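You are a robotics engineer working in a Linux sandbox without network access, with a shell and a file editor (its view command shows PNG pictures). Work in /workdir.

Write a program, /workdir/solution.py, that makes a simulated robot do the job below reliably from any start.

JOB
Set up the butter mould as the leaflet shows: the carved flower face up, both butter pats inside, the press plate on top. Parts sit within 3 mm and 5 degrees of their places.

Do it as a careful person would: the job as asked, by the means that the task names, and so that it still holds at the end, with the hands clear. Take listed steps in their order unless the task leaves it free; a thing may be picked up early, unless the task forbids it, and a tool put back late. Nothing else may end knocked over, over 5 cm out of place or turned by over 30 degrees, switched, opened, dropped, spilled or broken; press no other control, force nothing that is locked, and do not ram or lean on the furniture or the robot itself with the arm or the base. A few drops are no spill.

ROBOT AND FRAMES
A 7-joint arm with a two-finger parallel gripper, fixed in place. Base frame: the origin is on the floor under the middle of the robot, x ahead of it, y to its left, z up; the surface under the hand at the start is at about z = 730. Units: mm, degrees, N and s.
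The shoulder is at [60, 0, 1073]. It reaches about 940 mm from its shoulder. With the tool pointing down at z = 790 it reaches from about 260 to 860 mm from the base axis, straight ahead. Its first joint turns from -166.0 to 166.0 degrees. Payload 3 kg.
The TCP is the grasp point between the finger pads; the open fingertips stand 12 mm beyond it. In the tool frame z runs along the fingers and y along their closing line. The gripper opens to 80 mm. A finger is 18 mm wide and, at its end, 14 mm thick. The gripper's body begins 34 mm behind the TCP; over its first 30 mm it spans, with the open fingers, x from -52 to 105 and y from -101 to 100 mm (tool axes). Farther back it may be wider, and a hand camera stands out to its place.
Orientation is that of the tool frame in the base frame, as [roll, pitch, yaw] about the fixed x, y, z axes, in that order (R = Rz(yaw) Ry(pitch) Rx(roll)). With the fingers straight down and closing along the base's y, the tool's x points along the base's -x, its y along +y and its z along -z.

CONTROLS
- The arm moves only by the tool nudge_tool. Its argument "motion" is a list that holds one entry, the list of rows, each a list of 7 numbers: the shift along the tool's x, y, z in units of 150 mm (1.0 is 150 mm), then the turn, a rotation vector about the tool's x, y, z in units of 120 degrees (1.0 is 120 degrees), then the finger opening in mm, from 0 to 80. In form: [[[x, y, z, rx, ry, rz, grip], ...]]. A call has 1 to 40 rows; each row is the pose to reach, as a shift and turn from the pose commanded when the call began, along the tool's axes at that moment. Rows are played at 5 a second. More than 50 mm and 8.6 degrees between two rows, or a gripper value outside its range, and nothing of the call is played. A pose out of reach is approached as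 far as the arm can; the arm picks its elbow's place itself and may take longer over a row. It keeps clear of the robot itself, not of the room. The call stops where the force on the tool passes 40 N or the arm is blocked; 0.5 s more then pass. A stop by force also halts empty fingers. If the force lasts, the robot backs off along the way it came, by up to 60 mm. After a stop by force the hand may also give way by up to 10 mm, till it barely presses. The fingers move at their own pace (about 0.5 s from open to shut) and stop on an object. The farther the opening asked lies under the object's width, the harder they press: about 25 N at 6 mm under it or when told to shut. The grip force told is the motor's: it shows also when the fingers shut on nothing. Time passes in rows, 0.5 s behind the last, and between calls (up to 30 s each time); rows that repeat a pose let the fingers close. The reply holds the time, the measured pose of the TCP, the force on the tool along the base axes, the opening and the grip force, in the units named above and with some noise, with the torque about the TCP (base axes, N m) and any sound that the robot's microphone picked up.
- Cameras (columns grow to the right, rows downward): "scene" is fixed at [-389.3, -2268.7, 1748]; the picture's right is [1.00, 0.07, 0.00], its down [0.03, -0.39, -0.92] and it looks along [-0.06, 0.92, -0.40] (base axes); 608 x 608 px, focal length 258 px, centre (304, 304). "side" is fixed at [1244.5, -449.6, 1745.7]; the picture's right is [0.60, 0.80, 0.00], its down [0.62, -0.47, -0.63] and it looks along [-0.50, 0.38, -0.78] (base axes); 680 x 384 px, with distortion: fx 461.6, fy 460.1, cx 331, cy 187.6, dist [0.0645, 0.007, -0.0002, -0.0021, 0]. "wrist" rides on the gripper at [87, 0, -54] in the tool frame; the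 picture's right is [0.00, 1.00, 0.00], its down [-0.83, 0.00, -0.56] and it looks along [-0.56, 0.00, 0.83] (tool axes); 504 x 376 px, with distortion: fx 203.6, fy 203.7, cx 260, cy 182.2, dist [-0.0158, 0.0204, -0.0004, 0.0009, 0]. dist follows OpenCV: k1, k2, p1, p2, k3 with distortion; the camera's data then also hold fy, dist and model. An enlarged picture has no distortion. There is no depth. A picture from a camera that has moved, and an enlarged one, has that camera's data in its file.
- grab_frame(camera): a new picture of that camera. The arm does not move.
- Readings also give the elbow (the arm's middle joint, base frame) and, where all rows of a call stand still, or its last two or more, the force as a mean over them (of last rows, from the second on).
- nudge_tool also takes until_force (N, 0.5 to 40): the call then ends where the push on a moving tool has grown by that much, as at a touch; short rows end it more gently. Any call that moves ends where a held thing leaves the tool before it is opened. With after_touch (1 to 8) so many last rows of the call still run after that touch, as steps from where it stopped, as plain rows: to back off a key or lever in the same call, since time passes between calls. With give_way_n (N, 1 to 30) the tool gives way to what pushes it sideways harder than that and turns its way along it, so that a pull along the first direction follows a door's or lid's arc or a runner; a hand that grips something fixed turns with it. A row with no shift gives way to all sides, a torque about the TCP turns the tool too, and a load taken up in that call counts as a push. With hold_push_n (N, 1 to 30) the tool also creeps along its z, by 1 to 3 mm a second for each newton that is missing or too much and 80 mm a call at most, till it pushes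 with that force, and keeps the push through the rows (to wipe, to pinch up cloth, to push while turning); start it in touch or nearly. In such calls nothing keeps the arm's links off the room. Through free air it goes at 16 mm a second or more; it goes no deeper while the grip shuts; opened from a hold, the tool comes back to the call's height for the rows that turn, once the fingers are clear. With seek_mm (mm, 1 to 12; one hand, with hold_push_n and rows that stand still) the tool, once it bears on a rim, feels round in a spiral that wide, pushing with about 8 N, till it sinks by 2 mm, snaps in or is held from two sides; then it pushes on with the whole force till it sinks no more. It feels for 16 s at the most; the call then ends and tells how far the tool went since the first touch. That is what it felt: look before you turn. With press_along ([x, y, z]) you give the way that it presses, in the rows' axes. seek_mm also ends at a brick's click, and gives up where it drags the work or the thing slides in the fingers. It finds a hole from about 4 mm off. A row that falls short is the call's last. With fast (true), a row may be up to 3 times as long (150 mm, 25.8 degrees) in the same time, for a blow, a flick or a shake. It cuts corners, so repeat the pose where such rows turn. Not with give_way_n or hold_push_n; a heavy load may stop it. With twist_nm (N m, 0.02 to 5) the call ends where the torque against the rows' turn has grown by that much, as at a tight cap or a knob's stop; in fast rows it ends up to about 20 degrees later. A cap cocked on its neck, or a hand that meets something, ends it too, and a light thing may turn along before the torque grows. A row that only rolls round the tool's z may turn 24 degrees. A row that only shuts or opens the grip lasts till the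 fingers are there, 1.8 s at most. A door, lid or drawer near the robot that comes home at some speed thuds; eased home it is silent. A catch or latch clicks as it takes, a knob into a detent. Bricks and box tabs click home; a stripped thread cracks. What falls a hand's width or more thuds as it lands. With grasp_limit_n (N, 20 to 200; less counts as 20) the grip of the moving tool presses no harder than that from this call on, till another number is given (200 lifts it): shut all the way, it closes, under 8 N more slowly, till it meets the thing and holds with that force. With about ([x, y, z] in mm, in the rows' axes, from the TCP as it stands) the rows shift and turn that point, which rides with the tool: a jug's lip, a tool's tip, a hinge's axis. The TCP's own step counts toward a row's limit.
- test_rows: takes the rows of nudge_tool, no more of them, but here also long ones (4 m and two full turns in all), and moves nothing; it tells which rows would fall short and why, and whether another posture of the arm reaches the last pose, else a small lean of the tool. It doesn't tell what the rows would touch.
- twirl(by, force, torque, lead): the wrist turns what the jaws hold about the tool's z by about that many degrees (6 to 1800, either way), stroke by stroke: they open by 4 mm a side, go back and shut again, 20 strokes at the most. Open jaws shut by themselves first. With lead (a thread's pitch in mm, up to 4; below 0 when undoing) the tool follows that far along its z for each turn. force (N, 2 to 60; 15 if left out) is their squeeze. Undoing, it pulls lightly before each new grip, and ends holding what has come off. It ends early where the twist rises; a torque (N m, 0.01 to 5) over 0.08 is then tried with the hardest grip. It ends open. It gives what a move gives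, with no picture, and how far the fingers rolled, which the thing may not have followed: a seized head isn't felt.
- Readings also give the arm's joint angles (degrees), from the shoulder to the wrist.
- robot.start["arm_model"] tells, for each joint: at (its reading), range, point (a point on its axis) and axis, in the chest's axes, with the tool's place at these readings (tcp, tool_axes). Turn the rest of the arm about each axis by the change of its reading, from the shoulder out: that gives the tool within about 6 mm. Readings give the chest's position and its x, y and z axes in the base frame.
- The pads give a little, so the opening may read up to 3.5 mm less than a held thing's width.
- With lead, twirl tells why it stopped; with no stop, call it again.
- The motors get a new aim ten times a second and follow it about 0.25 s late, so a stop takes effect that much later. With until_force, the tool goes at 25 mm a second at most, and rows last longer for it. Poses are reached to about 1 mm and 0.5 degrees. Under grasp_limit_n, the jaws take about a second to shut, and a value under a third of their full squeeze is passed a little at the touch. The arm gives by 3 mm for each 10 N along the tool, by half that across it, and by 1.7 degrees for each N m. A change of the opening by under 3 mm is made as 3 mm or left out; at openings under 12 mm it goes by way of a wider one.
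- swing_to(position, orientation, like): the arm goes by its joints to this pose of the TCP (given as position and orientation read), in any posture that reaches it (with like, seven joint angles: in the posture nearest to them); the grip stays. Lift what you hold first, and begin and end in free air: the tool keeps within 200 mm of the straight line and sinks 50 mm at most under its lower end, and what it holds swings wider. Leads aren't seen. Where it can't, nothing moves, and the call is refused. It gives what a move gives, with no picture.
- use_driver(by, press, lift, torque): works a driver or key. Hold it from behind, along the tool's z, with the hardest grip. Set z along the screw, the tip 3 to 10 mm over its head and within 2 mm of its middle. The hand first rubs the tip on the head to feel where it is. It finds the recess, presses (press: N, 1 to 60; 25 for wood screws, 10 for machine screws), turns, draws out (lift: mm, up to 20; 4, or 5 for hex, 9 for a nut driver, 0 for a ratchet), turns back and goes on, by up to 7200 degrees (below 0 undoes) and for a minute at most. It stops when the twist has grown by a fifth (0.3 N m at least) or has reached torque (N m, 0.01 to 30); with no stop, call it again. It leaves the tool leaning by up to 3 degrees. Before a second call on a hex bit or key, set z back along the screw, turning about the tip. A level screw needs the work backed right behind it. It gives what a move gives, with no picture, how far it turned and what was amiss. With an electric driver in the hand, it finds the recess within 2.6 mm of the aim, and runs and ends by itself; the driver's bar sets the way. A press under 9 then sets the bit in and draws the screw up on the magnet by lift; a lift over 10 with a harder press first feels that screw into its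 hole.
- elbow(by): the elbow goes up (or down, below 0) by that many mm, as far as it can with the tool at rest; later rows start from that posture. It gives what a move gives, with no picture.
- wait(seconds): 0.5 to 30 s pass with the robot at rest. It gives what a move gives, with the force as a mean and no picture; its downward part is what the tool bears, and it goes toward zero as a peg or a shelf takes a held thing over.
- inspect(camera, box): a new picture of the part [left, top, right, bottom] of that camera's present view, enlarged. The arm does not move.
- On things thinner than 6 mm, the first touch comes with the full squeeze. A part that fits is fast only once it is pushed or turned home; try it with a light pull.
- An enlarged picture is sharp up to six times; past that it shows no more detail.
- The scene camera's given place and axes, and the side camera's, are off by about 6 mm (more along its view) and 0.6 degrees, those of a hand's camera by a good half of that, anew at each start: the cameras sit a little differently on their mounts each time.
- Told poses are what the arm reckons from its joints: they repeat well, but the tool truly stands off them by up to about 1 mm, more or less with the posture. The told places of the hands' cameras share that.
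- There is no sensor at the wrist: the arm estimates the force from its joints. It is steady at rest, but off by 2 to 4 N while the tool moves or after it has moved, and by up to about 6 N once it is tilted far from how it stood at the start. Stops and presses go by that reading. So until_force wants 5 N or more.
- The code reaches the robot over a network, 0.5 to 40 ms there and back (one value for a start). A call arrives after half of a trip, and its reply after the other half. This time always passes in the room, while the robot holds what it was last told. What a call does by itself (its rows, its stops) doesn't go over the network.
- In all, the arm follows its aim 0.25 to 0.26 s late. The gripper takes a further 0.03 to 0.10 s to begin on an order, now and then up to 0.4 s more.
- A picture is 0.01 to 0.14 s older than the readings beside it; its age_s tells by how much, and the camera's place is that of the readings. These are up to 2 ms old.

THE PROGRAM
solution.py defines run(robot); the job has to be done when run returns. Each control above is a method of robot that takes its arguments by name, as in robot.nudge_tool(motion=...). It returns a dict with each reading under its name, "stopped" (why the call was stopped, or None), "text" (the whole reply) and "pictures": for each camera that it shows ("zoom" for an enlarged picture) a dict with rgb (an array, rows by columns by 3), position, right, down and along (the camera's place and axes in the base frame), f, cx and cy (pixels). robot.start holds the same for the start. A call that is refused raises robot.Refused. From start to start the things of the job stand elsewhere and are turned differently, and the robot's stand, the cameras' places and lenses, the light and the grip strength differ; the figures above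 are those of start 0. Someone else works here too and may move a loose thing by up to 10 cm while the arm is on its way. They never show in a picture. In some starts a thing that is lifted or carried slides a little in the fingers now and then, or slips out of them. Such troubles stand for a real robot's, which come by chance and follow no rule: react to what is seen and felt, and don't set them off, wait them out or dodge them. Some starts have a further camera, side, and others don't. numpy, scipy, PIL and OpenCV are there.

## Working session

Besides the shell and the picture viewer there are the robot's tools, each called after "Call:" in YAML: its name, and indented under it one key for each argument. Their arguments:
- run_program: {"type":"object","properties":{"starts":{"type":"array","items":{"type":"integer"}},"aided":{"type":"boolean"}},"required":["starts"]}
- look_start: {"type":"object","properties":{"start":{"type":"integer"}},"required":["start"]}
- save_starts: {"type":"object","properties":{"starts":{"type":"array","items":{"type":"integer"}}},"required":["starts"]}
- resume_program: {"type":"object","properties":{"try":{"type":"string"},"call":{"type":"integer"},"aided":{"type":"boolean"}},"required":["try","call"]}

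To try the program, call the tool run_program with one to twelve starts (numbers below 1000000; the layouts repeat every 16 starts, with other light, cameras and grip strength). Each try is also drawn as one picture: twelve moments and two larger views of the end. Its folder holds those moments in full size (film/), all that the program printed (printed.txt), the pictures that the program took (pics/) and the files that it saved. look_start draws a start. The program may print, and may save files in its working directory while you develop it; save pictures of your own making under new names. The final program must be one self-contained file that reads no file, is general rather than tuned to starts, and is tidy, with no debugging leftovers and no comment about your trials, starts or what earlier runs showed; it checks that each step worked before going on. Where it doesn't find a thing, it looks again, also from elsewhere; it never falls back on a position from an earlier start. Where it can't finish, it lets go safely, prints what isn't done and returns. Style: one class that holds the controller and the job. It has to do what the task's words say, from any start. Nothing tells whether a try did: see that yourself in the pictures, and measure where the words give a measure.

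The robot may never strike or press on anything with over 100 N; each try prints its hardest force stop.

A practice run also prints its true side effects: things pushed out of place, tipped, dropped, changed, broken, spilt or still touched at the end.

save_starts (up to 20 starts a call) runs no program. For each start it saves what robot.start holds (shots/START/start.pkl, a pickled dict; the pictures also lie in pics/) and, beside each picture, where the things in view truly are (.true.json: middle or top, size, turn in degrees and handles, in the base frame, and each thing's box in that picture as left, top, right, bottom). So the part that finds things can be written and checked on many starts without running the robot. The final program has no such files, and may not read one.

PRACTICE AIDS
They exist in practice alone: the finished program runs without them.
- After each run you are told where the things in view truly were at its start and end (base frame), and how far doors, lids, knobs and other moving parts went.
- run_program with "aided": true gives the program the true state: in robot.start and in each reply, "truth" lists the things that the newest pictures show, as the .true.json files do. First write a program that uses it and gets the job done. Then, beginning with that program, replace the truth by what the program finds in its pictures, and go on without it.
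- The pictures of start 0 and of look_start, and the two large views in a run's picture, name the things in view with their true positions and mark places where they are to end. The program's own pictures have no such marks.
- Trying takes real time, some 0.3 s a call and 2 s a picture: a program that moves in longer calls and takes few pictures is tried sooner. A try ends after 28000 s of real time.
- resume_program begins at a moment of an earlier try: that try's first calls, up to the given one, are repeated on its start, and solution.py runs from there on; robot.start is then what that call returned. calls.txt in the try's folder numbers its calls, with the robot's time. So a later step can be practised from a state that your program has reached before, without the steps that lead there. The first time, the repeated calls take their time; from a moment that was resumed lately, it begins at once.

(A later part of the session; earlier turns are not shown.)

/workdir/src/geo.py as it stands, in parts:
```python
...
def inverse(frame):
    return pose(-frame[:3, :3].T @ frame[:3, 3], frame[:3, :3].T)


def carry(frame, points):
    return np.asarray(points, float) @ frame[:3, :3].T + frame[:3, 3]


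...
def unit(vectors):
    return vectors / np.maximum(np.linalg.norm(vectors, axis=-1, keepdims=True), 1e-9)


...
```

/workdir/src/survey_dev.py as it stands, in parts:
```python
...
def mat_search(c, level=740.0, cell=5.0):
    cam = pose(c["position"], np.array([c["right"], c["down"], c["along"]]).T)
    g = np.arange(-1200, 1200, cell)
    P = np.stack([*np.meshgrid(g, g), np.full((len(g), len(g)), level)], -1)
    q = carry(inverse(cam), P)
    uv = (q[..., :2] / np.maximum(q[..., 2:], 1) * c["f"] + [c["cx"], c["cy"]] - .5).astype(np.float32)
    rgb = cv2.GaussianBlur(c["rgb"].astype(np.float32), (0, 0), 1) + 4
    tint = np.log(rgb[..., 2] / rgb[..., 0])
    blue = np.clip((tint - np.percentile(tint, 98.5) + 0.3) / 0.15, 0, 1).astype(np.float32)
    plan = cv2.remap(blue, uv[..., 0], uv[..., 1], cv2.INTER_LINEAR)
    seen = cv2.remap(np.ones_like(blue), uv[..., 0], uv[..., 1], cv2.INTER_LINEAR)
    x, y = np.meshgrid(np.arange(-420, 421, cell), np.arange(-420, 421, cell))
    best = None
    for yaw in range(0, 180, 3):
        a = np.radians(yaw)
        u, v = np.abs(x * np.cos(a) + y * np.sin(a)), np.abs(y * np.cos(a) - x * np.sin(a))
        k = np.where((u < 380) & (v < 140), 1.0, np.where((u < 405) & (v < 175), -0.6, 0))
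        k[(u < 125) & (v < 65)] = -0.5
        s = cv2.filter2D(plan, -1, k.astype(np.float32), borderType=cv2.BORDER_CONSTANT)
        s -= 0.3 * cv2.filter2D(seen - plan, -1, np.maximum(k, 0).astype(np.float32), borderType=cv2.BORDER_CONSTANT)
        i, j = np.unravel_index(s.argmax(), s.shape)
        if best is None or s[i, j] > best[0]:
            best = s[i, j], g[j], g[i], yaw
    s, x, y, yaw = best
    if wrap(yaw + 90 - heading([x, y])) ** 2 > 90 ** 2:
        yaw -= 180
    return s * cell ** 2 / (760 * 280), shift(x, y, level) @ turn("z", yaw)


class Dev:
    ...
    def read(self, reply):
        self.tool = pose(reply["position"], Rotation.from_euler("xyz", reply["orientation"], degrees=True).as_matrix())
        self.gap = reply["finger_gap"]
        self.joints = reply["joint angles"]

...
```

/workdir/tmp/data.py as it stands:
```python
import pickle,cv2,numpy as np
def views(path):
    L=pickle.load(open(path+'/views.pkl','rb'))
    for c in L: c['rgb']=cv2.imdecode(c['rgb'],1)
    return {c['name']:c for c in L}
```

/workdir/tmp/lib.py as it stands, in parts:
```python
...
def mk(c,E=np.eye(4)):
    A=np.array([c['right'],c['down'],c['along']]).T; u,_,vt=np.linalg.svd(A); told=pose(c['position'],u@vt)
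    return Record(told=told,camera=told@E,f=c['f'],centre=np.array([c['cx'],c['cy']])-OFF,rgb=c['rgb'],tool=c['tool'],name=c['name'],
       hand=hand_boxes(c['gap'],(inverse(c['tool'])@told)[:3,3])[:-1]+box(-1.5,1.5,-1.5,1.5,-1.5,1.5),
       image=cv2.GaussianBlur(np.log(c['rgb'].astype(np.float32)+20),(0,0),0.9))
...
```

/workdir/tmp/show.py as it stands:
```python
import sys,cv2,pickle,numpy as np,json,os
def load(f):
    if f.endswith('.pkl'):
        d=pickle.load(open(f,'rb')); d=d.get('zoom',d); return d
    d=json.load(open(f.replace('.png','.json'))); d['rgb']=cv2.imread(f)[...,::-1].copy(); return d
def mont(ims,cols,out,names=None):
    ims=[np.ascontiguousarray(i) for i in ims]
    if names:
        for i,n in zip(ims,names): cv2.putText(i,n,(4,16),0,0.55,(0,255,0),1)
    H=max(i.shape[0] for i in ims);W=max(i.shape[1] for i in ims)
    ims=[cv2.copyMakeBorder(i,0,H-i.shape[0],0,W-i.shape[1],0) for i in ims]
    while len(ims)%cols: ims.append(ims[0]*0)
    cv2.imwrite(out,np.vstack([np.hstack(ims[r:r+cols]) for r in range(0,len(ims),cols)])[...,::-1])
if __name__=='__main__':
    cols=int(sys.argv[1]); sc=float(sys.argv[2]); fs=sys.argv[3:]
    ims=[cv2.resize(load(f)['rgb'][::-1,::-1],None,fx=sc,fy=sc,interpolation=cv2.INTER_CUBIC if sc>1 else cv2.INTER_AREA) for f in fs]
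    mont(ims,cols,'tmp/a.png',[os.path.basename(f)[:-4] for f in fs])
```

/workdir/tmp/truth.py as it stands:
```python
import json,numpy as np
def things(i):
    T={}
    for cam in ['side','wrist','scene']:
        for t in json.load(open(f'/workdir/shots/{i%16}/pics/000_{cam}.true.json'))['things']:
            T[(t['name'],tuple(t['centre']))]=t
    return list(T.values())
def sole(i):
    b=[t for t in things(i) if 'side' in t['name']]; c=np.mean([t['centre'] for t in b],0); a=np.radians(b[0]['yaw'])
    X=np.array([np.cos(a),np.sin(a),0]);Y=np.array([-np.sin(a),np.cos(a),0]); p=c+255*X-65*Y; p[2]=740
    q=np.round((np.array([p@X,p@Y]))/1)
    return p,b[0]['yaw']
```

View /workdir/tmp/a.png

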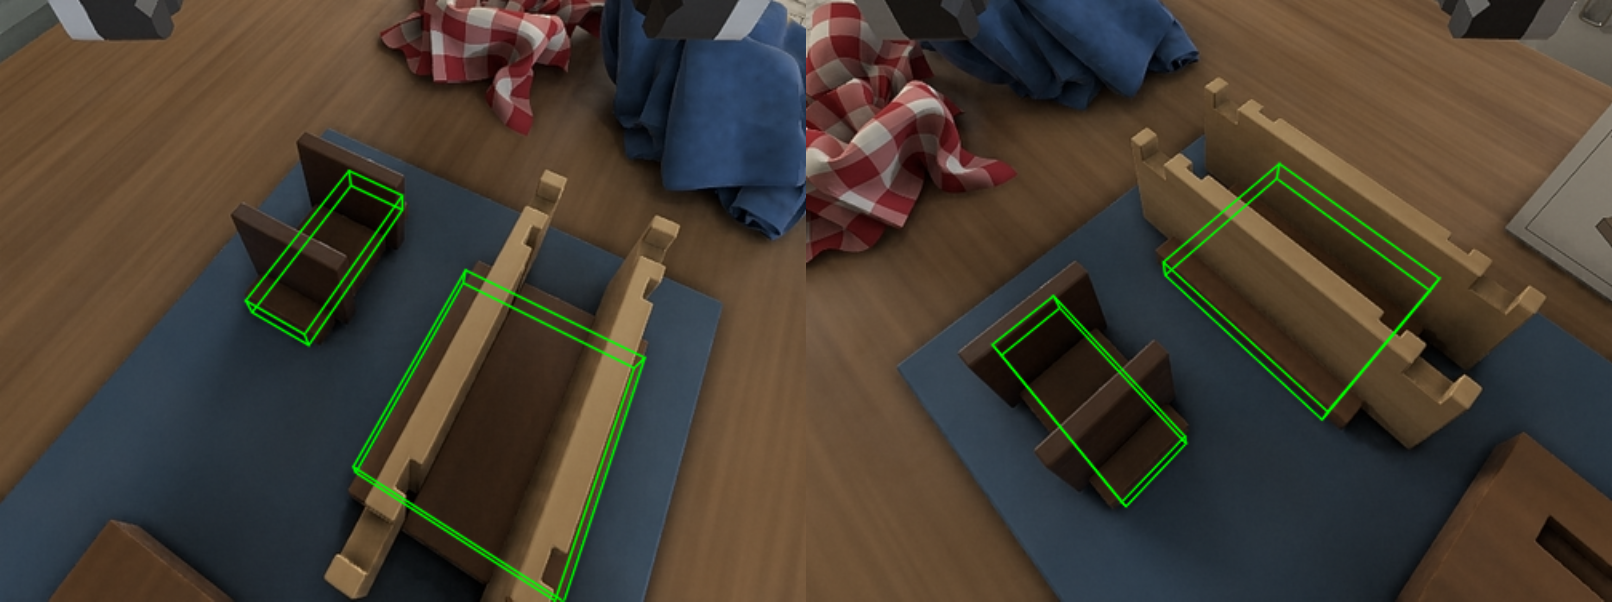

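```bash
cd /workdir && cat > tmp/t5.py <<'E'
from lib import *
sift=cv2.SIFT_create(3000,contrastThreshold=0.02)
for s in (2,3,6,10,13,0):
    V=loadviews(f'runs/008_start{s}'); E,S=pickle.load(open(f'tmp/cal{s}.pkl','rb'))
    vs=[mk(V[k],E) for k in ('over','loose0','loose1','finger80','cal1')]
    F=[sift.detectAndCompute(cv2.resize(cv2.cvtColor(v.rgb,cv2.COLOR_RGB2GRAY),None,fx=2,fy=2,interpolation=cv2.INTER_CUBIC),None) for v in vs]
    P=[]
    for i,j in ((0,1),(0,2),(1,2),(0,4)):
        for a,b in cv2.BFMatcher().knnMatch(F[i][1],F[j][1],k=2):
            if a.distance<.8*b.distance:
                r=[]
                for v,p in ((vs[i],F[i][0][a.queryIdx].pt),(vs[j],F[j][0][a.trainIdx].pt)):
                    r.append((v.camera[:3,3],unit(v.camera[:3,:3]@np.r_[(np.array(p)/2-.25-v.centre)/v.f,1])))
                t=np.linalg.lstsq(np.c_[r[0][1],-r[1][1]],r[1][0]-r[0][0],rcond=None)[0]
                p,q=r[0][0]+t[0]*r[0][1],r[1][0]+t[1]*r[1][1]
                if np.linalg.norm(p-q)<2.5: P.append(carry(inverse(S),(p+q)/2))
    P=np.array(P); P=P[(P[:,1]>160)&(P[:,1]<400)&(P[:,2]>0)]
    from scipy.optimize import least_squares
    x=least_squares(lambda x:P[:,1]-x[0]-x[1]*P[:,0]-x[2]*(P[:,2]+10),[185,0,.4],loss='cauchy',f_scale=3).x
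    print(s,len(P),x,np.degrees(np.arctan(x[1:])),P.min(0),P.max(0))
E
python3 tmp/t5.py; grep -rh leaflet runs/*/*.txt | head -5
```

```text
2 213 [182.18  -0.04   0.57] [-2.34 29.8 ] [-145.38  166.79    1.22] [226.73 309.56 158.24]
3 210 [165.82   0.01   0.57] [ 0.55 29.84] [-173.03  171.66    5.4 ] [309.79 264.64 155.38]
6 263 [185.57  -0.03   0.57] [-1.73 29.71] [-104.75  174.19    0.83] [307.61 283.63 156.9 ]
10 197 [181.45   0.     0.58] [ 0.25 30.31] [-142.26  160.15    3.07] [213.94 279.24 157.44]
13 184 [186.99   0.     0.57] [ 0.18 29.58] [-129.18  166.1     2.12] [195.38 292.56 171.47]
0 247 [185.25  -0.01   0.57] [-0.3  29.77] [-141.93  163.5     1.53] [220.21 292.05 171.47]
```

```bash
cd /workdir && cp src/geo.py tmp/geo_old.py && cp src/fit.py tmp/fit_old.py && cat > src/geo.py <<'E'
"""Sets up the butter mould as the leaflet shows, guided by the wrist camera and by touch.

Lengths are in mm and angles in degrees; poses are 4 x 4 matrices. A part's origin is the middle
of its underside. The mould's frame is the sole's: x along it, y towards the leaflet, z up.
A body is a record of a shape and its pose.
"""
from itertools import permutations, product
from types import SimpleNamespace as Record

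import cv2
import numpy as np
from scipy.ndimage import gaussian_filter1d, maximum_filter1d
from scipy.optimize import least_squares
from scipy.spatial.transform import Rotation

UP = np.array([0.0, 0.0, 1.0])
BOTH = (1, -1)


# ---------------------------------------------------------------- poses

def pose(position=(0, 0, 0), rotation=None):
    matrix = np.eye(4)
    matrix[:3, 3] = position
    if rotation is not None:
        matrix[:3, :3] = rotation
    return matrix


def shift(x=0.0, y=0.0, z=0.0):
    return pose((x, y, z))


def turn(axis, angle):
    return pose(rotation=Rotation.from_euler(axis, angle, degrees=True).as_matrix())


def inverse(frame):
    return pose(-frame[:3, :3].T @ frame[:3, 3], frame[:3, :3].T)


def carry(frame, points):
    return np.asarray(points, float) @ frame[:3, :3].T + frame[:3, 3]


def from_step(step):
    """The pose of a shift and a rotation vector, given as six numbers."""
    return pose(step[:3], Rotation.from_rotvec(step[3:], degrees=True).as_matrix())


def to_step(frame):
    return np.r_[frame[:3, 3], Rotation.from_matrix(frame[:3, :3]).as_rotvec(degrees=True)]


def apart(first, second):
    """The distance and the angle between two poses."""
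    return np.linalg.norm(to_step(inverse(first) @ second).reshape(2, 3), axis=1)


def unit(vectors):
    return vectors / np.maximum(np.linalg.norm(vectors, axis=-1, keepdims=True), 1e-9)


def heading(vectors):
    return np.degrees(np.arctan2(vectors[..., 1], vectors[..., 0]))


def wrap(angle):
    return (angle + 180) % 360 - 180


def lattice(*axes):
    """All combinations of the given values, one to a row."""
    return np.stack(np.meshgrid(*axes, indexing="ij"), -1).reshape(-1, len(axes)).astype(float)


# ---------------------------------------------------------------- shapes made of boxes

def box(x0, x1, y0, y1, z0, z1):
    return np.sort(np.array([[x0, y0, z0], [x1, y1, z1]], float), axis=0)


def inside(points, boxes):
    return ((points[..., None, :] > boxes[:, 0]) & (points[..., None, :] < boxes[:, 1])).all(-1).any(-1)


def ray_spans(starts, rays, boxes):
    """How far along each ray it enters and leaves each box."""
    starts, rays = starts[..., None, :], np.where(np.abs(rays) < 1e-9, 1e-9, rays)[..., None, :]
    first, second = (boxes[:, 0] - starts) / rays, (boxes[:, 1] - starts) / rays
    return np.minimum(first, second).max(-1), np.maximum(first, second).min(-1)


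def surface(boxes, spacing):
    """Points on the outer faces of a set of boxes, and the normals there."""
    points, normals = [], []
    for corners, axis, end in product(boxes, range(3), range(2)):
        lines = [np.linspace(low, high, int(np.ceil((high - low) / spacing)) + 1) for low, high in corners.T]
        lines[axis] = corners[end, axis:axis + 1]
        points.append(lattice(*lines))
        normals.append(np.tile(np.eye(3)[axis] * (2 * end - 1), (len(points[-1]), 1)))
    points, normals = np.vstack(points), np.vstack(normals)
    outer = ~inside(points + 0.1 * normals, boxes + [[-0.01], [0.01]])
    return points[outer], normals[outer]


def outer_edges(grid, filled, bevel, spacing):
    """Points along the convex edges of a grid's filled cells: place, direction and both normals."""
    edges, axes = [], np.eye(3)
    for along in range(3):
        first, second = (along + 1) % 3, (along + 2) % 3
        padded = np.pad(filled.transpose(first, second, along), 1)
        for i, j, a, b in product(range(len(grid[first])), range(len(grid[second])), range(2), range(2)):
            around = padded[i:i + 2, j:j + 2]
            convex = around[a, b] & (around.sum((0, 1)) == 1)
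            for low, high in grid[along][np.flatnonzero(np.diff(convex))].reshape(-1, 2):
                low, high = low + bevel + 0.5, high - bevel - 0.5
                count = int(np.clip(round((high - low) / spacing), 2, 40))
                for at in low + (np.arange(count) + 0.5) / count * (high - low):
                    point = grid[first][i] * axes[first] + grid[second][j] * axes[second] + at * axes[along]
                    edges.append([point, axes[along], (1 - 2 * a) * axes[first], (1 - 2 * b) * axes[second]])
    return np.array(edges)


def make_shape(solid, cuts=(), extras=(), bevel=1.0, spacing=3.0):
    """The shape of a box less some cuts. Extras hide and collide, but give no edges to fit."""
    every = np.array([solid, *cuts])
    grid = [np.unique(every[:, :, axis]) for axis in range(3)]
    cells = np.stack(np.meshgrid(*[(line[1:] + line[:-1]) / 2 for line in grid], indexing="ij"), -1)
    filled = ~inside(cells, every[1:])
    boxes, left = [], filled.copy()
    while left.any():
        low = np.argwhere(left)[0]
        high = low + 1
        for axis, more in enumerate(np.eye(3, dtype=int)):
            while high[axis] < left.shape[axis] and filled[tuple(map(slice, low, high + more))].all():
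                high += more
        left[tuple(map(slice, low, high))] = False
        boxes.append([[grid[axis][i] for axis, i in enumerate(end)] for end in (low, high)])
    skin, normals = surface(np.array(boxes), 2 * spacing)
    boxes = np.array([*boxes, *extras])
    return Record(boxes=boxes, bevel=bevel, edges=outer_edges(grid, filled, bevel, spacing), skin=skin,
                  normals=normals, middle=solid.mean(0), bounds=np.array([boxes[:, 0].min(0), boxes[:, 1].max(0)]))


def corners_of(body):
    return carry(body.pose, lattice(*body.shape.bounds.T))


# ---------------------------------------------------------------- the things of the job

TABLE_HEIGHT, BOARD_THICKNESS = 730.0, 10.0
WORK_BOARD = make_shape(box(-380, 380, -140, 140, -BOARD_THICKNESS, 0), spacing=20, bevel=0.3,
                        extras=[box(-325, -185, 3, 107, 0, 16), box(-343, -237, -99, -51, 0, 16)])
LEAFLET = make_shape(box(-240, 340, 0, 160, 0, 320), spacing=100)
LEAFLET_PLACE = shift(0, 153, -BOARD_THICKNESS) @ turn("x", -29)
SOLE = make_shape(box(-125, 125, -65, 65, 0, 30), [box(-101, 101, 27 * s, 41 * s, 20, 30) for s in BOTH],
                  [box(28 * s, 36 * s, -4, 4, 30, 36) for s in BOTH], bevel=0.3, spacing=4)
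PLATE = box(-53, 53, -27, 27, 0, 14)
KNOB_HEIGHT = 41.0
SHAPES = {
    "flower": make_shape(PLATE),
    "side": make_shape(box(-100, 100, -6, 6, 0, 76),
                       [box(75 * s, 93 * s, -6, 6, 64, 76) for s in BOTH]
                       + [box(53.5 * s, 65.5 * s, 1, 6, 0, 76) for s in BOTH]),
    "end": make_shape(box(-5, 5, -32.5, 32.5, 0, 66)),
    "clamp": make_shape(box(-8, 8, -53, 53, 0, 52), [box(-8, 8, -41, 41, 0, 24)]),
    "pat": make_shape(box(-24.5, 24.5, -25, 25, 0, 42), bevel=3.5),
    "press": make_shape(PLATE, extras=[box(-8, 8, -8, 8, 14, 28), box(-15, 15, -15, 15, 28, 54)]),
}

# Colours of upward faces as logarithms, less the sole's: red/green, blue/green, least and most green.
COLOURS = {
    "flower": (-0.18, 0.03, 0.35, 1.1),
    "side": (-0.13, 0.03, 0.35, 1.1),
    "end": (-0.08, 0.19, -0.7, 0.3),
    "clamp": (0.63, 0.37, -1.1, 0.0),
    "pat": (-0.20, -0.28, 0.3, 1.2),
    "press": (-0.14, 0.05, 0.3, 1.0),
    "knob": (0.02, 0.12, -1.2, 0.1),
}

E
python3 - <<'E'
src=open('/workdir/tmp/fit_old.py').read()
E
cat > src/fit.py <<'E'

# ---------------------------------------------------------------- the hand

def hand_boxes(gap, lens):
    """The hand in the tool frame, for a finger opening and the camera's place."""
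    half = gap / 2
    boxes = [box(-18, 18, -101, 101, -46, -34), box(-23, 23, -101, 101, -75, -46),
             box(-33, 33, -101, 101, -112, -75), box(-55, 55, -70, 70, -260, -112),
             box(-52, -30, -16, 16, -82, -46), box(23, 80, -6, 6, -102, -68)]
    for s in BOTH:
        boxes += [box(-9, 9, s * half, s * (half + 14), -7, 12),
                  box(-10, 10, s * (half + 6), s * (half + 19), -15, -7),
                  box(-11, 11, s * (half + 10), s * (half + 25), -34, -15)]
    return np.array([*boxes, box(-13, 21, -13, 13, -30, 6) + lens])


# ---------------------------------------------------------------- fitting shapes to pictures

def project(view, points):
    seen = carry(inverse(view.camera), points)
    return view.centre + view.f * seen[..., :2] / np.maximum(seen[..., 2:], 1.0)


def sample(image, pixels):
    """The image's values at a 2-D array of pixels; zero outside the picture."""
    pixels = pixels.astype(np.float32)
    return cv2.remap(image, pixels[..., 0], pixels[..., 1], cv2.INTER_LINEAR)


def tints_at(view, points):
    """The view's colours at points that it shows."""
    columns, rows = np.rint(project(view, points)).astype(int).T
    return view.tints[rows, columns]


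def likeness(tints, colour):
    """How well each tint fits a colour, from 0 to 1."""
    red, blue, least, most = colour
    light = tints[..., 2] - np.clip(tints[..., 2], least, most)
    width = 0.08 + 0.08 * abs(red)
    return np.exp(-0.5 * (((tints[..., 0] - red) / width) ** 2 + ((tints[..., 1] - blue) / 0.09) ** 2
                          + (light / 0.08) ** 2))


def visible(view, points, bodies):
    """Tells which points the view shows, given the bodies that may hide them."""
    pixels = project(view, points)
    shown = ((pixels > 6) & (pixels < np.array(view.image.shape[1::-1]) - 7)).all(1)
    for body in [*bodies, view.hand]:
        back = inverse(body.pose)
        eye, hidden = carry(back, view.camera[:3, 3]), np.flatnonzero(shown)
        for boxes in (body.shape.bounds[None], body.shape.boxes):
            if len(hidden):
                enter, leave = ray_spans(eye, carry(back, points[hidden]) - eye, boxes)
                hidden = hidden[((enter < leave) & (enter < 1) & (leave > 0)).any(1)]
        shown[hidden] = False
    return shown


def outline(view, shape, place, frame, bodies):
    """The edges of a shape that a view shows.

    For each edge point: its pixel, the outward normal there, how far it moves along that normal
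    for a step of the shape in the given frame, the pixels per mm, and how much it counts.
    """
    corner, along, face1, face2 = shape.edges.transpose(1, 0, 2)
    outward = unit(face1 + face2)
    core = corner - shape.bevel * (face1 + face2)
    sight = unit(carry(inverse(place), view.camera[:3, 3]) - core)
    facing = np.array([(sight * face1).sum(1), (sight * face2).sum(1)])
    rim = facing.min(0) < 0.05
    grazing = unit(np.cross(along, sight))
    grazing *= np.sign((grazing * outward).sum(1))[:, None]
    points = carry(place, core + shape.bevel * np.where(rim[:, None], grazing, outward))
    keep = (facing.max(0) > 0.08) & (np.abs((sight * along).sum(1)) < 0.97) & (rim | (shape.bevel < 2))
    keep[keep] = visible(view, carry(place, (corner + 0.5 * outward)[keep]),
                         [*bodies, Record(shape=shape, pose=place)])
    points, to_camera = points[keep], view.camera[:3, :3]
    seen = carry(inverse(view.camera), points)
    along = along[keep] @ place[:3, :3].T @ to_camera
    tangent = unit(along[:, :2] - seen[:, :2] / seen[:, 2:] * along[:, 2:])
    normal = np.c_[-tangent[:, 1], tangent[:, 0]]
    scale = view.f / seen[:, 2]
    pull = np.c_[normal, -(normal * seen[:, :2]).sum(1) / seen[:, 2]] @ to_camera.T * scale[:, None]
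    sign = np.where((pull @ place[:3, :3] * outward[keep]).sum(1) < 0, -1.0, 1.0)[:, None]
    pull = sign * pull @ frame[:3, :3]
    slope = np.c_[pull, np.radians(np.cross(carry(inverse(frame), points), pull))]
    return Record(view=view, pixels=project(view, points), normal=sign * normal, slope=slope, scale=scale,
                  weight=np.where(rim[keep], 1.0, 0.4))


def outlines(views, shape, place, frame, bodies):
    lines = [outline(view, shape, place, frame, bodies) for view in views]
    return [line for line in lines if len(line.pixels) > 2]


def edge_strength(line, reach):
    """The colour step at each whole-pixel offset up to reach along an outline's normals, and its peaks."""
    offsets = np.arange(-reach - 1, reach + 2.0)[None, :, None] * line.normal[:, None]
    aside = line.normal[:, None, ::-1] * [-1, 1]
    limit = np.array(line.view.image.shape[1::-1]) - 1
    colours = sum(sample(line.view.image, np.clip(line.pixels[:, None] + offsets + k * aside, 0, limit))
                  for k in (-2, 0, 2)) / 3
    strength = np.linalg.norm(colours[:, 2:] - colours[:, :-2], axis=-1) / 2
    peak = strength >= maximum_filter1d(strength, 3, axis=1)
    peak[:, [0, -1]] = False
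    return strength, peak * strength ** 2 / (strength ** 2 + 0.02 ** 2)


def search(views, shape, place, frame, spread, bodies, rounds=(3000, 1200, 600, 600, 400, 400)):
    """Tries many steps of the given spread; returns the pose whose edges meet the most, and its score."""
    random = np.random.default_rng(0)
    lines = outlines(views, shape, place, frame, bodies)
    if not lines:
        return place, 0.0
    slope = np.vstack([line.slope for line in lines]).astype(np.float32)
    scale = np.median(np.concatenate([line.scale for line in lines]))
    weight = np.concatenate([line.weight for line in lines])
    reach = int(np.clip(3 * np.linalg.norm(slope * spread, axis=1).max(), 6, 90))
    peaks = np.vstack([edge_strength(line, reach)[1] for line in lines])
    peaks = np.pad(peaks - 0.5 * gaussian_filter1d(peaks, 4 * scale, axis=1), ((0, 0), (1, 1)))
    mean, cover = np.zeros(6), np.diag(np.square(spread))
    for count in rounds:
        width = np.sqrt(np.median((slope @ cover * slope).sum(1)))
        blur = max(0.3 * width, 0.4 * scale, 1.0)
        field = np.minimum(gaussian_filter1d(peaks, blur, axis=1) * blur * 2.5, 1.0)
        steps = random.multivariate_normal(mean, cover, count)
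        index = np.clip(np.rint(steps.astype(np.float32) @ slope.T).astype(int) + reach + 1, 0, 2 * reach + 2)
        score = field[np.arange(len(slope)), index] @ weight / weight.sum() - 0.004 * ((steps / spread) ** 2).sum(1)
        best = steps[np.argsort(-score)[:25]]
        mean, cover = best[:8].mean(0), np.cov(best.T) + 0.1 * cover
    return frame @ from_step(best[0]) @ inverse(frame) @ place, score.max()


def refine(views, shape, place, expected, frame, spread, bodies):
    """Draws the shape onto the nearest edges, held to the expected pose by the given spread.

    Returns a body, with the share of its outline that lies on edges and the fit's information matrix.
    """
    support, points, information = 0.0, 0, np.zeros((6, 6))
    hold = 1 / np.square(spread)
    for window in (1.5, 1.0, 0.7, 0.6):
        information, pull, hits = np.zeros((6, 6)), np.zeros(6), []
        for line in outlines(views, shape, place, frame, bodies):
            width = np.maximum(window * line.scale, 1.2)
            reach = int(2 * width.max() + 2)
            strength, peaks = edge_strength(line, reach)
            offsets = np.arange(-reach, reach + 1)
            choice = peaks * np.sqrt(strength) * np.exp(-0.5 * (offsets / width[:, None]) ** 2)
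            rows, at = np.arange(len(choice)), choice.argmax(1).clip(1, 2 * reach - 1)
            before, here, after = (strength[rows, at + k] for k in (-1, 0, 1))
            curve = np.minimum(2 * (before + after - 2 * here), -1e-6)
            offset = offsets[at] + np.clip((before - after) / curve, -0.5, 0.5)
            weight = line.weight * peaks[rows, at] / (1 + (offset / width) ** 2) ** 2 / (0.36 * (1 + line.scale ** 2))
            information += line.slope.T @ (line.slope * weight[:, None])
            pull += line.slope.T @ (weight * offset)
            hits.append(np.c_[peaks[rows, at] * (np.abs(offset) < 1.3 * width), line.weight])
        if not hits:
            break
        hits = np.vstack(hits)
        support, points = np.average(hits[:, 0], weights=hits[:, 1]), len(hits)
        strayed = to_step(inverse(frame) @ place @ inverse(expected) @ frame)
        step = np.linalg.solve(information + np.diag(hold), pull - hold * strayed)
        place = frame @ from_step(step) @ inverse(frame) @ place
    return Record(shape=shape, pose=place, support=support, points=points, information=information)


def fit(views, shape, expected, spread, bodies, frame=None):
    """Finds a shape near its expected pose. The spread tells how far off that may be, along and
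    about the axes of the frame, which is the shape's own at its middle if none is given."""
    frame = expected @ pose(shape.middle) if frame is None else frame
    spread = np.array(spread, float)
    place = search(views, shape, expected, frame, spread, bodies)[0]
    if spread.max() > 3:
        place = search(views, shape, place, frame, np.minimum(spread, np.maximum(spread / 4, 1)), bodies)[0]
    return refine(views, shape, place, expected, frame, spread, bodies)


def calibrate(views, sole):
    """The camera's true place on its mount and the sole's pose, from views of the sole from all round."""
    fits = [fit([view], SOLE, sole, (6, 6, 4, 0.5, 0.5, 1.5), [], sole) for view in views]
    fits = [(view, refine([view], SOLE, found.pose, found.pose, sole, (10, 10, 10, 3, 3, 3), []))
            for view, found in zip(views, fits) if found.support > 0.5]
    if len(fits) < 4:
        return None
    wobble = np.diag(np.square([0.3, 0.3, 0.3, 0.05, 0.05, 0.05]))
    weights = [np.linalg.cholesky(np.linalg.inv(4 * np.linalg.inv(found.information + 1e-3 * np.eye(6)) + wobble)).T
               for _, found in fits]

    def misfit(steps):
        mount, back = from_step(steps[:6]), inverse(sole @ from_step(steps[6:]))
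        errors = [weight @ to_step(back @ view.told @ mount @ inverse(view.camera) @ found.pose)
                  for weight, (view, found) in zip(weights, fits)]
        return np.concatenate([*errors, steps[:6] / [4, 4, 4, 0.4, 0.4, 0.4], steps[9:11] / 0.05])

    steps = least_squares(misfit, np.zeros(12), loss="soft_l1", f_scale=2).x
    return from_step(steps[:6]), sole @ from_step(steps[6:])


# ---------------------------------------------------------------- finding things

def find_work_board(picture):
    """The best match for the blue work board in a picture, and the share of it that matches."""
    cell, level = 5.0, TABLE_HEIGHT + BOARD_THICKNESS
    line = np.arange(-1200, 1200, cell)
    view = Record(camera=camera_pose(picture), f=picture["f"], centre=np.array([picture["cx"], picture["cy"]]))
    pixels = project(view, lattice(line, line, [level])).reshape(len(line), -1, 2)
    rgb = cv2.GaussianBlur(picture["rgb"].astype(np.float32), (0, 0), 1) + 4
    tint = np.log(rgb[..., 2] / rgb[..., 0])
    blue = np.clip((tint - np.percentile(tint, 98.5) + 0.3) / 0.15, 0, 1).astype(np.float32)
    blue, other = sample(blue, pixels), sample(1 - blue, pixels)
    near = np.arange(-420, 421, cell)
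    best = (-np.inf, None)
    for yaw in range(0, 180, 3):
        x, y, _ = np.abs(carry(turn("z", -yaw), lattice(near, near, [0]))).T.reshape(3, len(near), -1)
        kernel = np.select([(x < 125) & (y < 65), (x < 380) & (y < 140), (x < 405) & (y < 175)], [-0.5, 1, -0.6])
        score = (cv2.filter2D(blue, -1, kernel, borderType=cv2.BORDER_CONSTANT)
                 - 0.3 * cv2.filter2D(other, -1, kernel.clip(0), borderType=cv2.BORDER_CONSTANT))
        if score.max() > best[0]:
            middle = line[list(np.unravel_index(score.argmax(), score.shape))]
            facing_away = abs(wrap(yaw + 90 - heading(middle))) < 90
            best = score.max(), shift(*middle, level) @ turn("z", yaw if facing_away else yaw - 180)
    return best[1], best[0] * cell ** 2 / (760 * 280)


def camera_pose(picture):
    axes = Rotation.from_matrix(np.array([picture["right"], picture["down"], picture["along"]]).T)
    return pose(picture["position"], axes.as_matrix())


def upward_tints(views, body, bodies):
    """The colours of a body's upward faces, for each view that shows them."""
    shape = body.shape
    points = shape.skin + 0.3 * shape.normals
    within = inside(shape.skin - 4 * shape.normals, shape.boxes + [[0.5], [-0.5]])
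    points = carry(body.pose, points[within & (shape.normals @ body.pose[2, :3] > 0.6)])
    tints = [tints_at(view, points[visible(view, points, [*bodies, body])]) for view in views]
    return [some for some in tints if len(some) > 3]


def looks_like(kind, views, body, bodies):
    """How well the colours at a body's place fit a kind of part, from 0 to 1."""
    tints = upward_tints(views, body, bodies)
    if not tints:
        return 0.0
    share = max(likeness(some, COLOURS[kind]).mean() for some in tints)
    if kind in ("flower", "press"):
        points = carry(body.pose, lattice((-7, 0, 7), (-7, 0, 7), (KNOB_HEIGHT - 4, KNOB_HEIGHT + 4)))
        tints = np.vstack([tints_at(view, points[visible(view, points, bodies)]) for view in views])
        knobbed = len(tints) > 0 and likeness(tints, COLOURS["knob"]).mean() > 0.4
        share *= knobbed == (kind == "press")
    return share


def sightings(kind, views, board, bodies):
    """The places on and round the work board where a kind's colour shows, the likeliest first."""
    cell, size = 6.0, np.ptp(SHAPES[kind].bounds, axis=0).max()
    xs, ys, zs = np.arange(-540, 600, cell), np.arange(-380, 230, cell), (8, 25, 42)
    points = carry(board, lattice(xs, ys, zs))
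    match, count = np.ones(len(points)), np.zeros(len(points))
    for view in views:
        shown = visible(view, points, bodies)
        match[shown] = np.minimum(match[shown], likeness(tints_at(view, points[shown]), COLOURS[kind]))
        count += shown
    match = (match * np.array([0, 0.15, 1])[count.clip(0, 2).astype(int)]).reshape(len(xs), len(ys), -1).max(2)
    density, plan = cv2.GaussianBlur(match, (0, 0), 0.28 * size / cell), lattice(xs, ys)
    places = []
    while len(places) < 4 and density.max() > 0.04:
        places.append(plan[density.argmax()])
        density[(np.linalg.norm(plan - places[-1], axis=1) < 0.6 * size).reshape(density.shape)] = 0
    return [carry(board, [x, y, 0]) for x, y in places]


def identify(kind, views, guesses, spread, bodies):
    """Fits a part from the most promising of some guessed poses; None if no fit looks like it."""
    shape, spread = SHAPES[kind], np.array(spread, float)
    tried = [search(views, shape, guess, pose(carry(guess, shape.middle)), spread, bodies, (1200, 400, 300, 200))
             for guess in guesses]
    found = []
    for place, _ in sorted(tried, key=lambda trial: -trial[1])[:4]:
        body = fit(views, shape, place, (3, 3, 3, 3, 3, 3), bodies)
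        body.colour = looks_like(kind, views, body, bodies)
        if body.support > 0.55 and body.points > 30 and body.colour > 0.35:
            found.append(body)
    return max(found, key=lambda body: body.support + 0.2 * body.colour, default=None)

E
cat > tmp/lib.py <<'E'
import sys,time,pickle; sys.path[:0]=['/workdir/tmp']
for _f in ('geo','fit','plan'):
    try: exec(compile(open(f'/workdir/src/{_f}.py').read(),f'/workdir/src/{_f}.py','exec'))
    except FileNotFoundError: pass
from data import views as loadviews
from show import mont
from truth import things, sole as truesole
np.set_printoptions(precision=2,suppress=True,linewidth=200)
def mk(c,E=np.eye(4),ref=0):
    told=camera_pose(c); rgb=c['rgb'].astype(np.float32)
    b=hand_boxes(c['gap'],np.zeros(3))[:-1]+[[-1.5],[1.5]]
    l=np.log(cv2.GaussianBlur(rgb,(0,0),1.2)+4)
    return Record(told=told,camera=told@E,f=c['f'],centre=np.array([c['cx'],c['cy']])-.5,rgb=c['rgb'],name=c.get('name'),
       hand=Record(pose=c['tool'],shape=Record(boxes=b,bounds=np.array([b[:,0].min(0),b[:,1].max(0)]))),
       image=cv2.GaussianBlur(np.log(rgb+20),(0,0),0.9),tints=np.dstack([l[...,0]-l[...,1],l[...,2]-l[...,1],l[...,1]])-ref)
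def draw(v,items,bodies=(),im=None,col=(0,255,0)):
    im=v.rgb.copy() if im is None else im
    for b in items:
        l=outline(v,b.shape,b.pose,b.pose,[o for o in bodies if o is not b])
        for a in l.pixels: cv2.circle(im,tuple(int(x*8) for x in a),6,col,-1,cv2.LINE_AA,3)
    return im
KIND={'carved flower plate':'flower','grooved side board':'side','dark end board':'end','red clamp':'clamp','butter pat':'pat','knobbed press plate':'press','butter mould sole':'sole'}
def trueparts(s):
    out=[]
    for t in things(s):
        if t['name'] in KIND:
            k=KIND[t['name']]; out.append((k,shift(*t['centre'])@turn('z',t['yaw'])@shift(z=-t['size'][2]/2),t['tilt']))
    return out
E
cat > tmp/t6.py <<'E'
from lib import *
ims=[]
for s in (2,3,6,10,13,0):
    V=loadviews(f'runs/008_start{s}'); E,S=pickle.load(open(f'tmp/cal{s}.pkl','rb'))
    sole=Record(shape=SOLE,pose=S)
    ref=np.median(np.vstack(upward_tints([mk(V[f'cal{i}'],E) for i in range(10)],sole,[])),0)
    vs=[mk(V[k],E,ref) for k in ('loose0','loose1','loose2','rack0','rack1')]
    B=S@shift(y=10); fb=fit(vs,WORK_BOARD,B,(5,5,1,.1,.1,1),[sole]); print(s,'board',to_step(inverse(B)@fb.pose),fb.support)
    bodies=[sole,Record(shape=LEAFLET,pose=B@LEAFLET_PLACE),Record(shape=WORK_BOARD,pose=B@shift(z=-1))]
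    tp=trueparts(s)
    def rep(k,b,t):
        if b is None: print('   ',k,'none',round(time.time()-t,1)); return
        e=min((to_step(inverse(T@turn('z',a))@b.pose) for kk,T,_ in tp if kk==k for a in (0,90,180,270)),key=np.linalg.norm,default=None)
        print('   ',k,e,round(b.support,2),b.points,round(b.colour,2),round(time.time()-t,1)); bodies.append(b)
    for k,p in (('side',(-255,27)),('side',(-255,83)),('end',(-262,-75)),('end',(-318,-75))):
        t=time.time(); rep(k,identify(k,vs,[B@shift(*p,2)@turn('z',a) for a in ((0,180) if k=='side' else (0,))],(5,5,2,2,2,2),bodies),t)
    for k in ('pat','pat','clamp','clamp','press','flower'):
        t=time.time(); P=sightings(k,vs,B,bodies)
        for p in P:
            b=identify(k,vs,[pose(p-[0,0,2])@turn('z',a) for a in range(0,90 if k=='pat' else 180,15)],(9,9,4,4,4,6),bodies); rep(k,b,t)
            if b: break
    ims.append(draw(vs[1],bodies[3:],bodies)[::-1,::-1])
mont(ims,3,'tmp/a.png')
E
python3 tmp/t6.py
```

```text
2 board [-0.52 -0.21 -1.26  0.07 -0.13 -0.05] 0.8097568866295881
    side [ 0.32 -0.65 -1.52 -0.86 -0.05  0.31] 0.94 377 0.83 0.2
    side [ 0.2   0.16 -1.69 -0.55 -0.37 -0.02] 0.9 393 0.92 0.2
    end [-0.72 -0.51  0.43 -0.03  1.29  0.11] 0.91 289 0.89 0.1
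    end [-0.57 -0.4  -4.59  0.43 -0.59  0.25] 0.96 254 0.93 0.1
    pat [ 0.05 -0.18 -0.34  0.82 -0.41 -0.06] 1.0 212 0.98 0.6
    pat [ 0.7  -0.11 -0.49  0.09 -0.8   0.06] 1.0 160 0.97 0.8
    clamp [ 0.19 -0.61  1.18 -0.03 -0.37  0.15] 0.96 438 0.93 1.1
    clamp [-2.12 -0.61 -2.68 -5.41  1.03  0.38] 0.93 323 0.96 1.3
    press none 0.8
    press none 1.1
    press none 1.4
    press none 1.7
    flower [-0.62 -0.77 -0.17 -0.75  0.37 -0.01] 0.89 439 0.88 0.7
3 board [-0.44  0.37 -0.12 -0.03 -0.04  0.14] 0.8503040182441473
    side [-0.06 -1.27  1.67 -0.26 -0.02 -0.16] 0.91 382 0.83 0.2
    side [ 0.1   0.4   1.09  0.32 -0.25 -0.34] 0.94 341 0.91 0.1
    end [-0.53 -0.17  2.1  -0.11  0.87 -0.19] 0.94 291 0.83 0.1
    end [-0.59  0.05 -3.88  0.56 -1.41 -1.07] 0.92 269 0.97 0.1
    pat [-0.49  0.39  2.5   0.28  1.32  0.98] 0.95 181 0.98 0.5
    pat [-1.1   0.07  3.04 -0.4   1.59  0.01] 1.0 212 0.93 0.5
    clamp [ 0.58  0.52  1.65 -0.45  0.69  0.18] 0.97 396 0.96 0.7
    clamp [-0.34 -0.3   2.95  0.24  0.16  0.42] 0.92 349 0.95 0.6
    press none 0.6
    press none 0.9
    press none 1.2
    press none 1.6
    flower [-0.59  0.22  2.95 -3.3  -0.51  0.18] 0.77 449 0.87 0.7
6 board [-0.28  0.1  -0.66  0.05 -0.04  0.02] 0.8518548029966242
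    side [ 0.13 -0.37  0.56 -0.34  0.07  0.04] 0.94 379 0.85 0.2
    side [ 0.17  0.07  0.32 -0.02 -0.14 -0.12] 0.93 349 0.91 0.2
    end [-0.89 -0.4   2.14  0.02  1.23 -0.19] 0.92 287 0.91 0.1
    end [-0.31  0.06 -3.51  0.51 -0.58 -0.38] 0.92 269 0.97 0.1
    pat [ 0.3   0.12  1.47 -0.59  0.39 -0.18] 1.0 212 0.97 0.7
    pat [ 0.08  0.34  0.89 -0.05 -0.13 -0.11] 1.0 189 0.98 0.6
    clamp [ 1.13 -4.1   1.45 -6.98 -0.55  0.7 ] 0.93 419 0.94 0.8
    clamp [-0.28  0.35  0.35 -0.25  0.5   0.44] 0.98 425 0.95 0.8
    press none 0.6
    press none 1.0
    press none 1.4
    press none 1.6
    flower [ 0.55 -0.19  1.15 -2.41 -0.33 -0.08] 0.84 430 0.87 0.7
10 board [-0.46 -0.09 -1.07  0.02 -0.09 -0.06] 0.799439920436429
    side [ 1.02 -0.56  1.57 -0.17  0.03  0.09] 0.92 426 0.83 0.2
    side [ 0.95  0.07  1.    0.38 -0.29 -0.13] 0.96 343 0.89 0.1
    end [ 0.74  0.   -3.93  0.17 -1.08  1.59] 0.89 284 0.89 0.1
    end [ 1.29 -0.29 -3.34  0.82 -1.06 -0.83] 0.87 271 0.96 0.1
    pat [-0.51  0.49  2.26  0.71  0.19  0.16] 0.99 156 0.98 0.4
    pat [ 0.08  0.16  1.98 -2.08  0.79 -0.45] 1.0 234 0.93 0.8
    clamp [ 0.73  0.64  2.46  0.29 -0.55  0.71] 0.96 420 0.94 1.6
    clamp [-0.86  3.28  1.31  7.28  0.32  0.34] 0.87 490 0.94 0.9
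    press none 0.6
    press none 1.0
    press none 1.3
    press none 1.7
    flower [-6.66 -1.33 -1.55 -2.98  4.25 -2.18] 0.85 337 0.79 0.7
13 board [-0.21  0.29 -0.55 -0.05 -0.04  0.1 ] 0.8573263281310697
    side [-0.    0.13  0.13 -0.13 -0.21 -0.13] 0.93 430 0.91 0.1
    side [-0.09  0.69 -0.38  0.26 -0.26 -0.23] 0.95 362 0.92 0.1
    end [-0.91  0.4   0.2  -0.    0.39 -0.1 ] 0.91 297 0.88 0.1
    end [-0.99  0.78  0.07  0.34  0.61 -0.51] 0.93 279 0.92 0.0
    pat [ 0.46 -0.06  0.89 -0.72  0.36 -0.13] 1.0 207 0.97 0.5
    pat [ 0.7   0.47  0.62  0.51 -0.14  0.21] 1.0 234 0.88 0.6
    clamp [-0.46  0.23 -0.52  0.78 -0.6  -0.09] 0.89 337 0.98 0.7
    clamp [ 0.79  2.69  0.93  5.51 -0.    0.21] 0.94 432 0.94 0.7
    press none 0.6
    press none 0.9
    press none 1.2
    press none 1.6
    flower [-0.41 -0.77  1.64 -2.58  0.31 -0.12] 0.91 407 0.87 0.7
0 board [-0.21  0.38 -0.37 -0.05 -0.05  0.07] 0.8473411901052522
    side [-0.44  0.03  0.79 -0.14  0.01 -0.03] 0.92 387 0.83 0.2
    side [-0.39  0.7   0.51  0.38 -0.11 -0.12] 0.94 373 0.9 0.2
    end [-1.11  0.28  0.89 -0.03  0.51 -0.  ] 0.96 297 0.86 0.1
    end [-1.11  0.2   0.6  -0.17  0.94 -0.69] 0.98 258 0.9 0.1
    pat [ 0.42 -0.65  1.42 -0.21  0.39  0.05] 1.0 176 0.97 0.5
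    pat [ 1.11 -0.7   1.53 -2.08 -1.27 -0.86] 1.0 212 0.98 0.5
    clamp [1.03 2.72 2.52 5.87 0.51 0.1 ] 0.94 436 0.99 0.7
    clamp [-0.36 -0.9  -0.09 -0.97  1.22  1.24] 0.94 283 0.95 0.7
    press none 0.6
    press none 1.0
    press none 1.4
    press none 2.0
    flower [-0.03  0.34  2.4   2.06 -0.25  0.37] 0.84 449 0.86 0.9
```

```bash
cd /workdir && cat > tmp/t7.py <<'E'
from lib import *
ims=[]
for s in (2,3,6,10,13,0):
    V=loadviews(f'runs/008_start{s}'); E,S=pickle.load(open(f'tmp/cal{s}.pkl','rb'))
    sole=Record(shape=SOLE,pose=S)
    ref=np.median(np.vstack(upward_tints([mk(V[f'cal{i}'],E) for i in range(10)],sole,[])),0)
    vs=[mk(V[k],E,ref) for k in ('loose0','loose1','loose2')]
    for k,T,tilt in trueparts(s):
        if k in('press','flower'):
            b=fit(vs,SHAPES[k],T,(3,3,3,4,4,3),[sole])
            P=carry(b.pose, lattice((-7, 0, 7), (-7, 0, 7), (KNOB_HEIGHT - 4, KNOB_HEIGHT + 4)))
            print(s,k,to_step(inverse(T)@b.pose),round(b.support,2))
            for v in vs:
                t=tints_at(v,P[visible(v,P,[])])
                if len(t): print('     ',np.median(t,0),t.std(0),likeness(t,COLOURS['knob']).mean().round(2))
            if s in (3,10):
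                for v in vs:
                    c=project(v,carry(T,[0,0,15])); Z=4
                    A=np.array([[Z,0,190-Z*c[0]],[0,Z,190-Z*c[1]]]); im=cv2.warpAffine(v.rgb,A,(380,380),flags=cv2.INTER_CUBIC)
                    for a in outline(v,b.shape,b.pose,b.pose,[]).pixels: cv2.circle(im,tuple(int(x*8) for x in A@np.r_[a,1]),8,(0,255,0),-1,cv2.LINE_AA,3)
                    ims.append(im[::-1,::-1])
mont(ims,4,'tmp/a.png')
E
python3 tmp/t7.py
```

```text
2 flower [ 0.67  0.76 -0.22  0.74 -0.35 -0.03] 0.88
      [-0.19  0.04  0.68] [0.03 0.05 0.16] 0.0
      [-0.19  0.06  0.57] [0.02 0.03 0.14] 0.0
      [-0.17  0.03  0.43] [0.03 0.04 0.16] 0.0
2 press [ 1.03  0.17  1.27 -1.12 -0.45  0.13] 0.94
      [-0.07  0.18 -0.27] [0.06 0.08 0.22] 0.45
      [-0.07  0.17 -0.26] [0.07 0.09 0.22] 0.36
      [-0.01  0.1  -0.39] [0.03 0.04 0.16] 0.78
3 flower [  0.66  -1.4    6.99 -13.14  -0.06  -0.15] 0.87
      [-0.32  0.28  0.28] [0.13 0.19 0.34] 0.0
      [-0.4   0.39  0.21] [0.13 0.19 0.28] 0.0
      [-0.21  0.05  0.63] [0.07 0.13 0.26] 0.0
3 press [ 0.61 -1.22  3.95  1.63 -0.41 -0.56] 0.95
      [-0.1   0.21 -0.19] [0.07 0.09 0.22] 0.35
      [-0.08  0.19 -0.19] [0.06 0.1  0.22] 0.37
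      [-0.03  0.14 -0.34] [0.04 0.07 0.16] 0.6
6 flower [ 0.57 -0.21  0.99 -2.64 -0.44 -0.15] 0.82
      [-0.18  0.03  0.6 ] [0.03 0.05 0.14] 0.0
      [-0.18  0.03  0.43] [0.04 0.08 0.17] 0.0
      [-0.14 -0.01  0.35] [0.03 0.04 0.14] 0.0
6 press [ 4.87  2.72  2.    2.45 -8.76  0.22] 0.98
      [-0.07  0.19 -0.26] [0.07 0.09 0.24] 0.35
      [-0.07  0.2  -0.27] [0.03 0.05 0.2 ] 0.43
      [-0.03  0.14 -0.21] [0.04 0.06 0.22] 0.6
10 flower [-0.14  1.09  1.95 -1.34 -0.96  1.13] 0.81
      [-0.17  0.02  0.48] [0.01 0.02 0.26] 0.01
      [-0.17  0.02  0.3 ] [0.03 0.06 0.32] 0.01
      [-0.15 -0.01  0.38] [0.02 0.04 0.14] 0.0
10 press [ 0.7  -0.17  2.97  1.76  0.78  0.05] 0.96
      [-0.08  0.19 -0.33] [0.06 0.07 0.2 ] 0.38
      [-0.09  0.2  -0.22] [0.07 0.09 0.19] 0.3
      [-0.05  0.17 -0.22] [0.04 0.06 0.13] 0.52
13 flower [-0.39 -0.76  1.63 -2.53  0.29 -0.12] 0.9
      [-0.18  0.03  0.53] [0.03 0.05 0.13] 0.0
      [-0.16 -0.01  0.42] [0.03 0.04 0.15] 0.0
      [-0.16 -0.01  0.49] [0.02 0.04 0.12] 0.0
13 press [ 4.28 -0.92  2.68  1.12 -8.73 -0.3 ] 0.95
      [-0.11  0.21 -0.01] [0.11 0.13 0.34] 0.3
      [-0.09  0.18 -0.09] [0.1  0.12 0.28] 0.39
      [-0.08  0.18 -0.05] [0.05 0.08 0.17] 0.39
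0 flower [-1.86 -0.62  2.49 -3.05 -4.16  0.82] 0.88
      [-0.18  0.01  0.59] [0.03 0.05 0.11] 0.0
      [-0.17 -0.01  0.47] [0.02 0.02 0.11] 0.0
      [-0.17 -0.01  0.53] [0.03 0.04 0.2 ] 0.0
0 press [ 0.11  0.5   3.54 -0.5  -0.6  -0.16] 0.91
      [-0.07  0.17 -0.24] [0.04 0.05 0.17] 0.51
      [-0.1   0.21 -0.16] [0.06 0.09 0.19] 0.29
      [-0.03  0.11 -0.28] [0.04 0.05 0.17] 0.69
```

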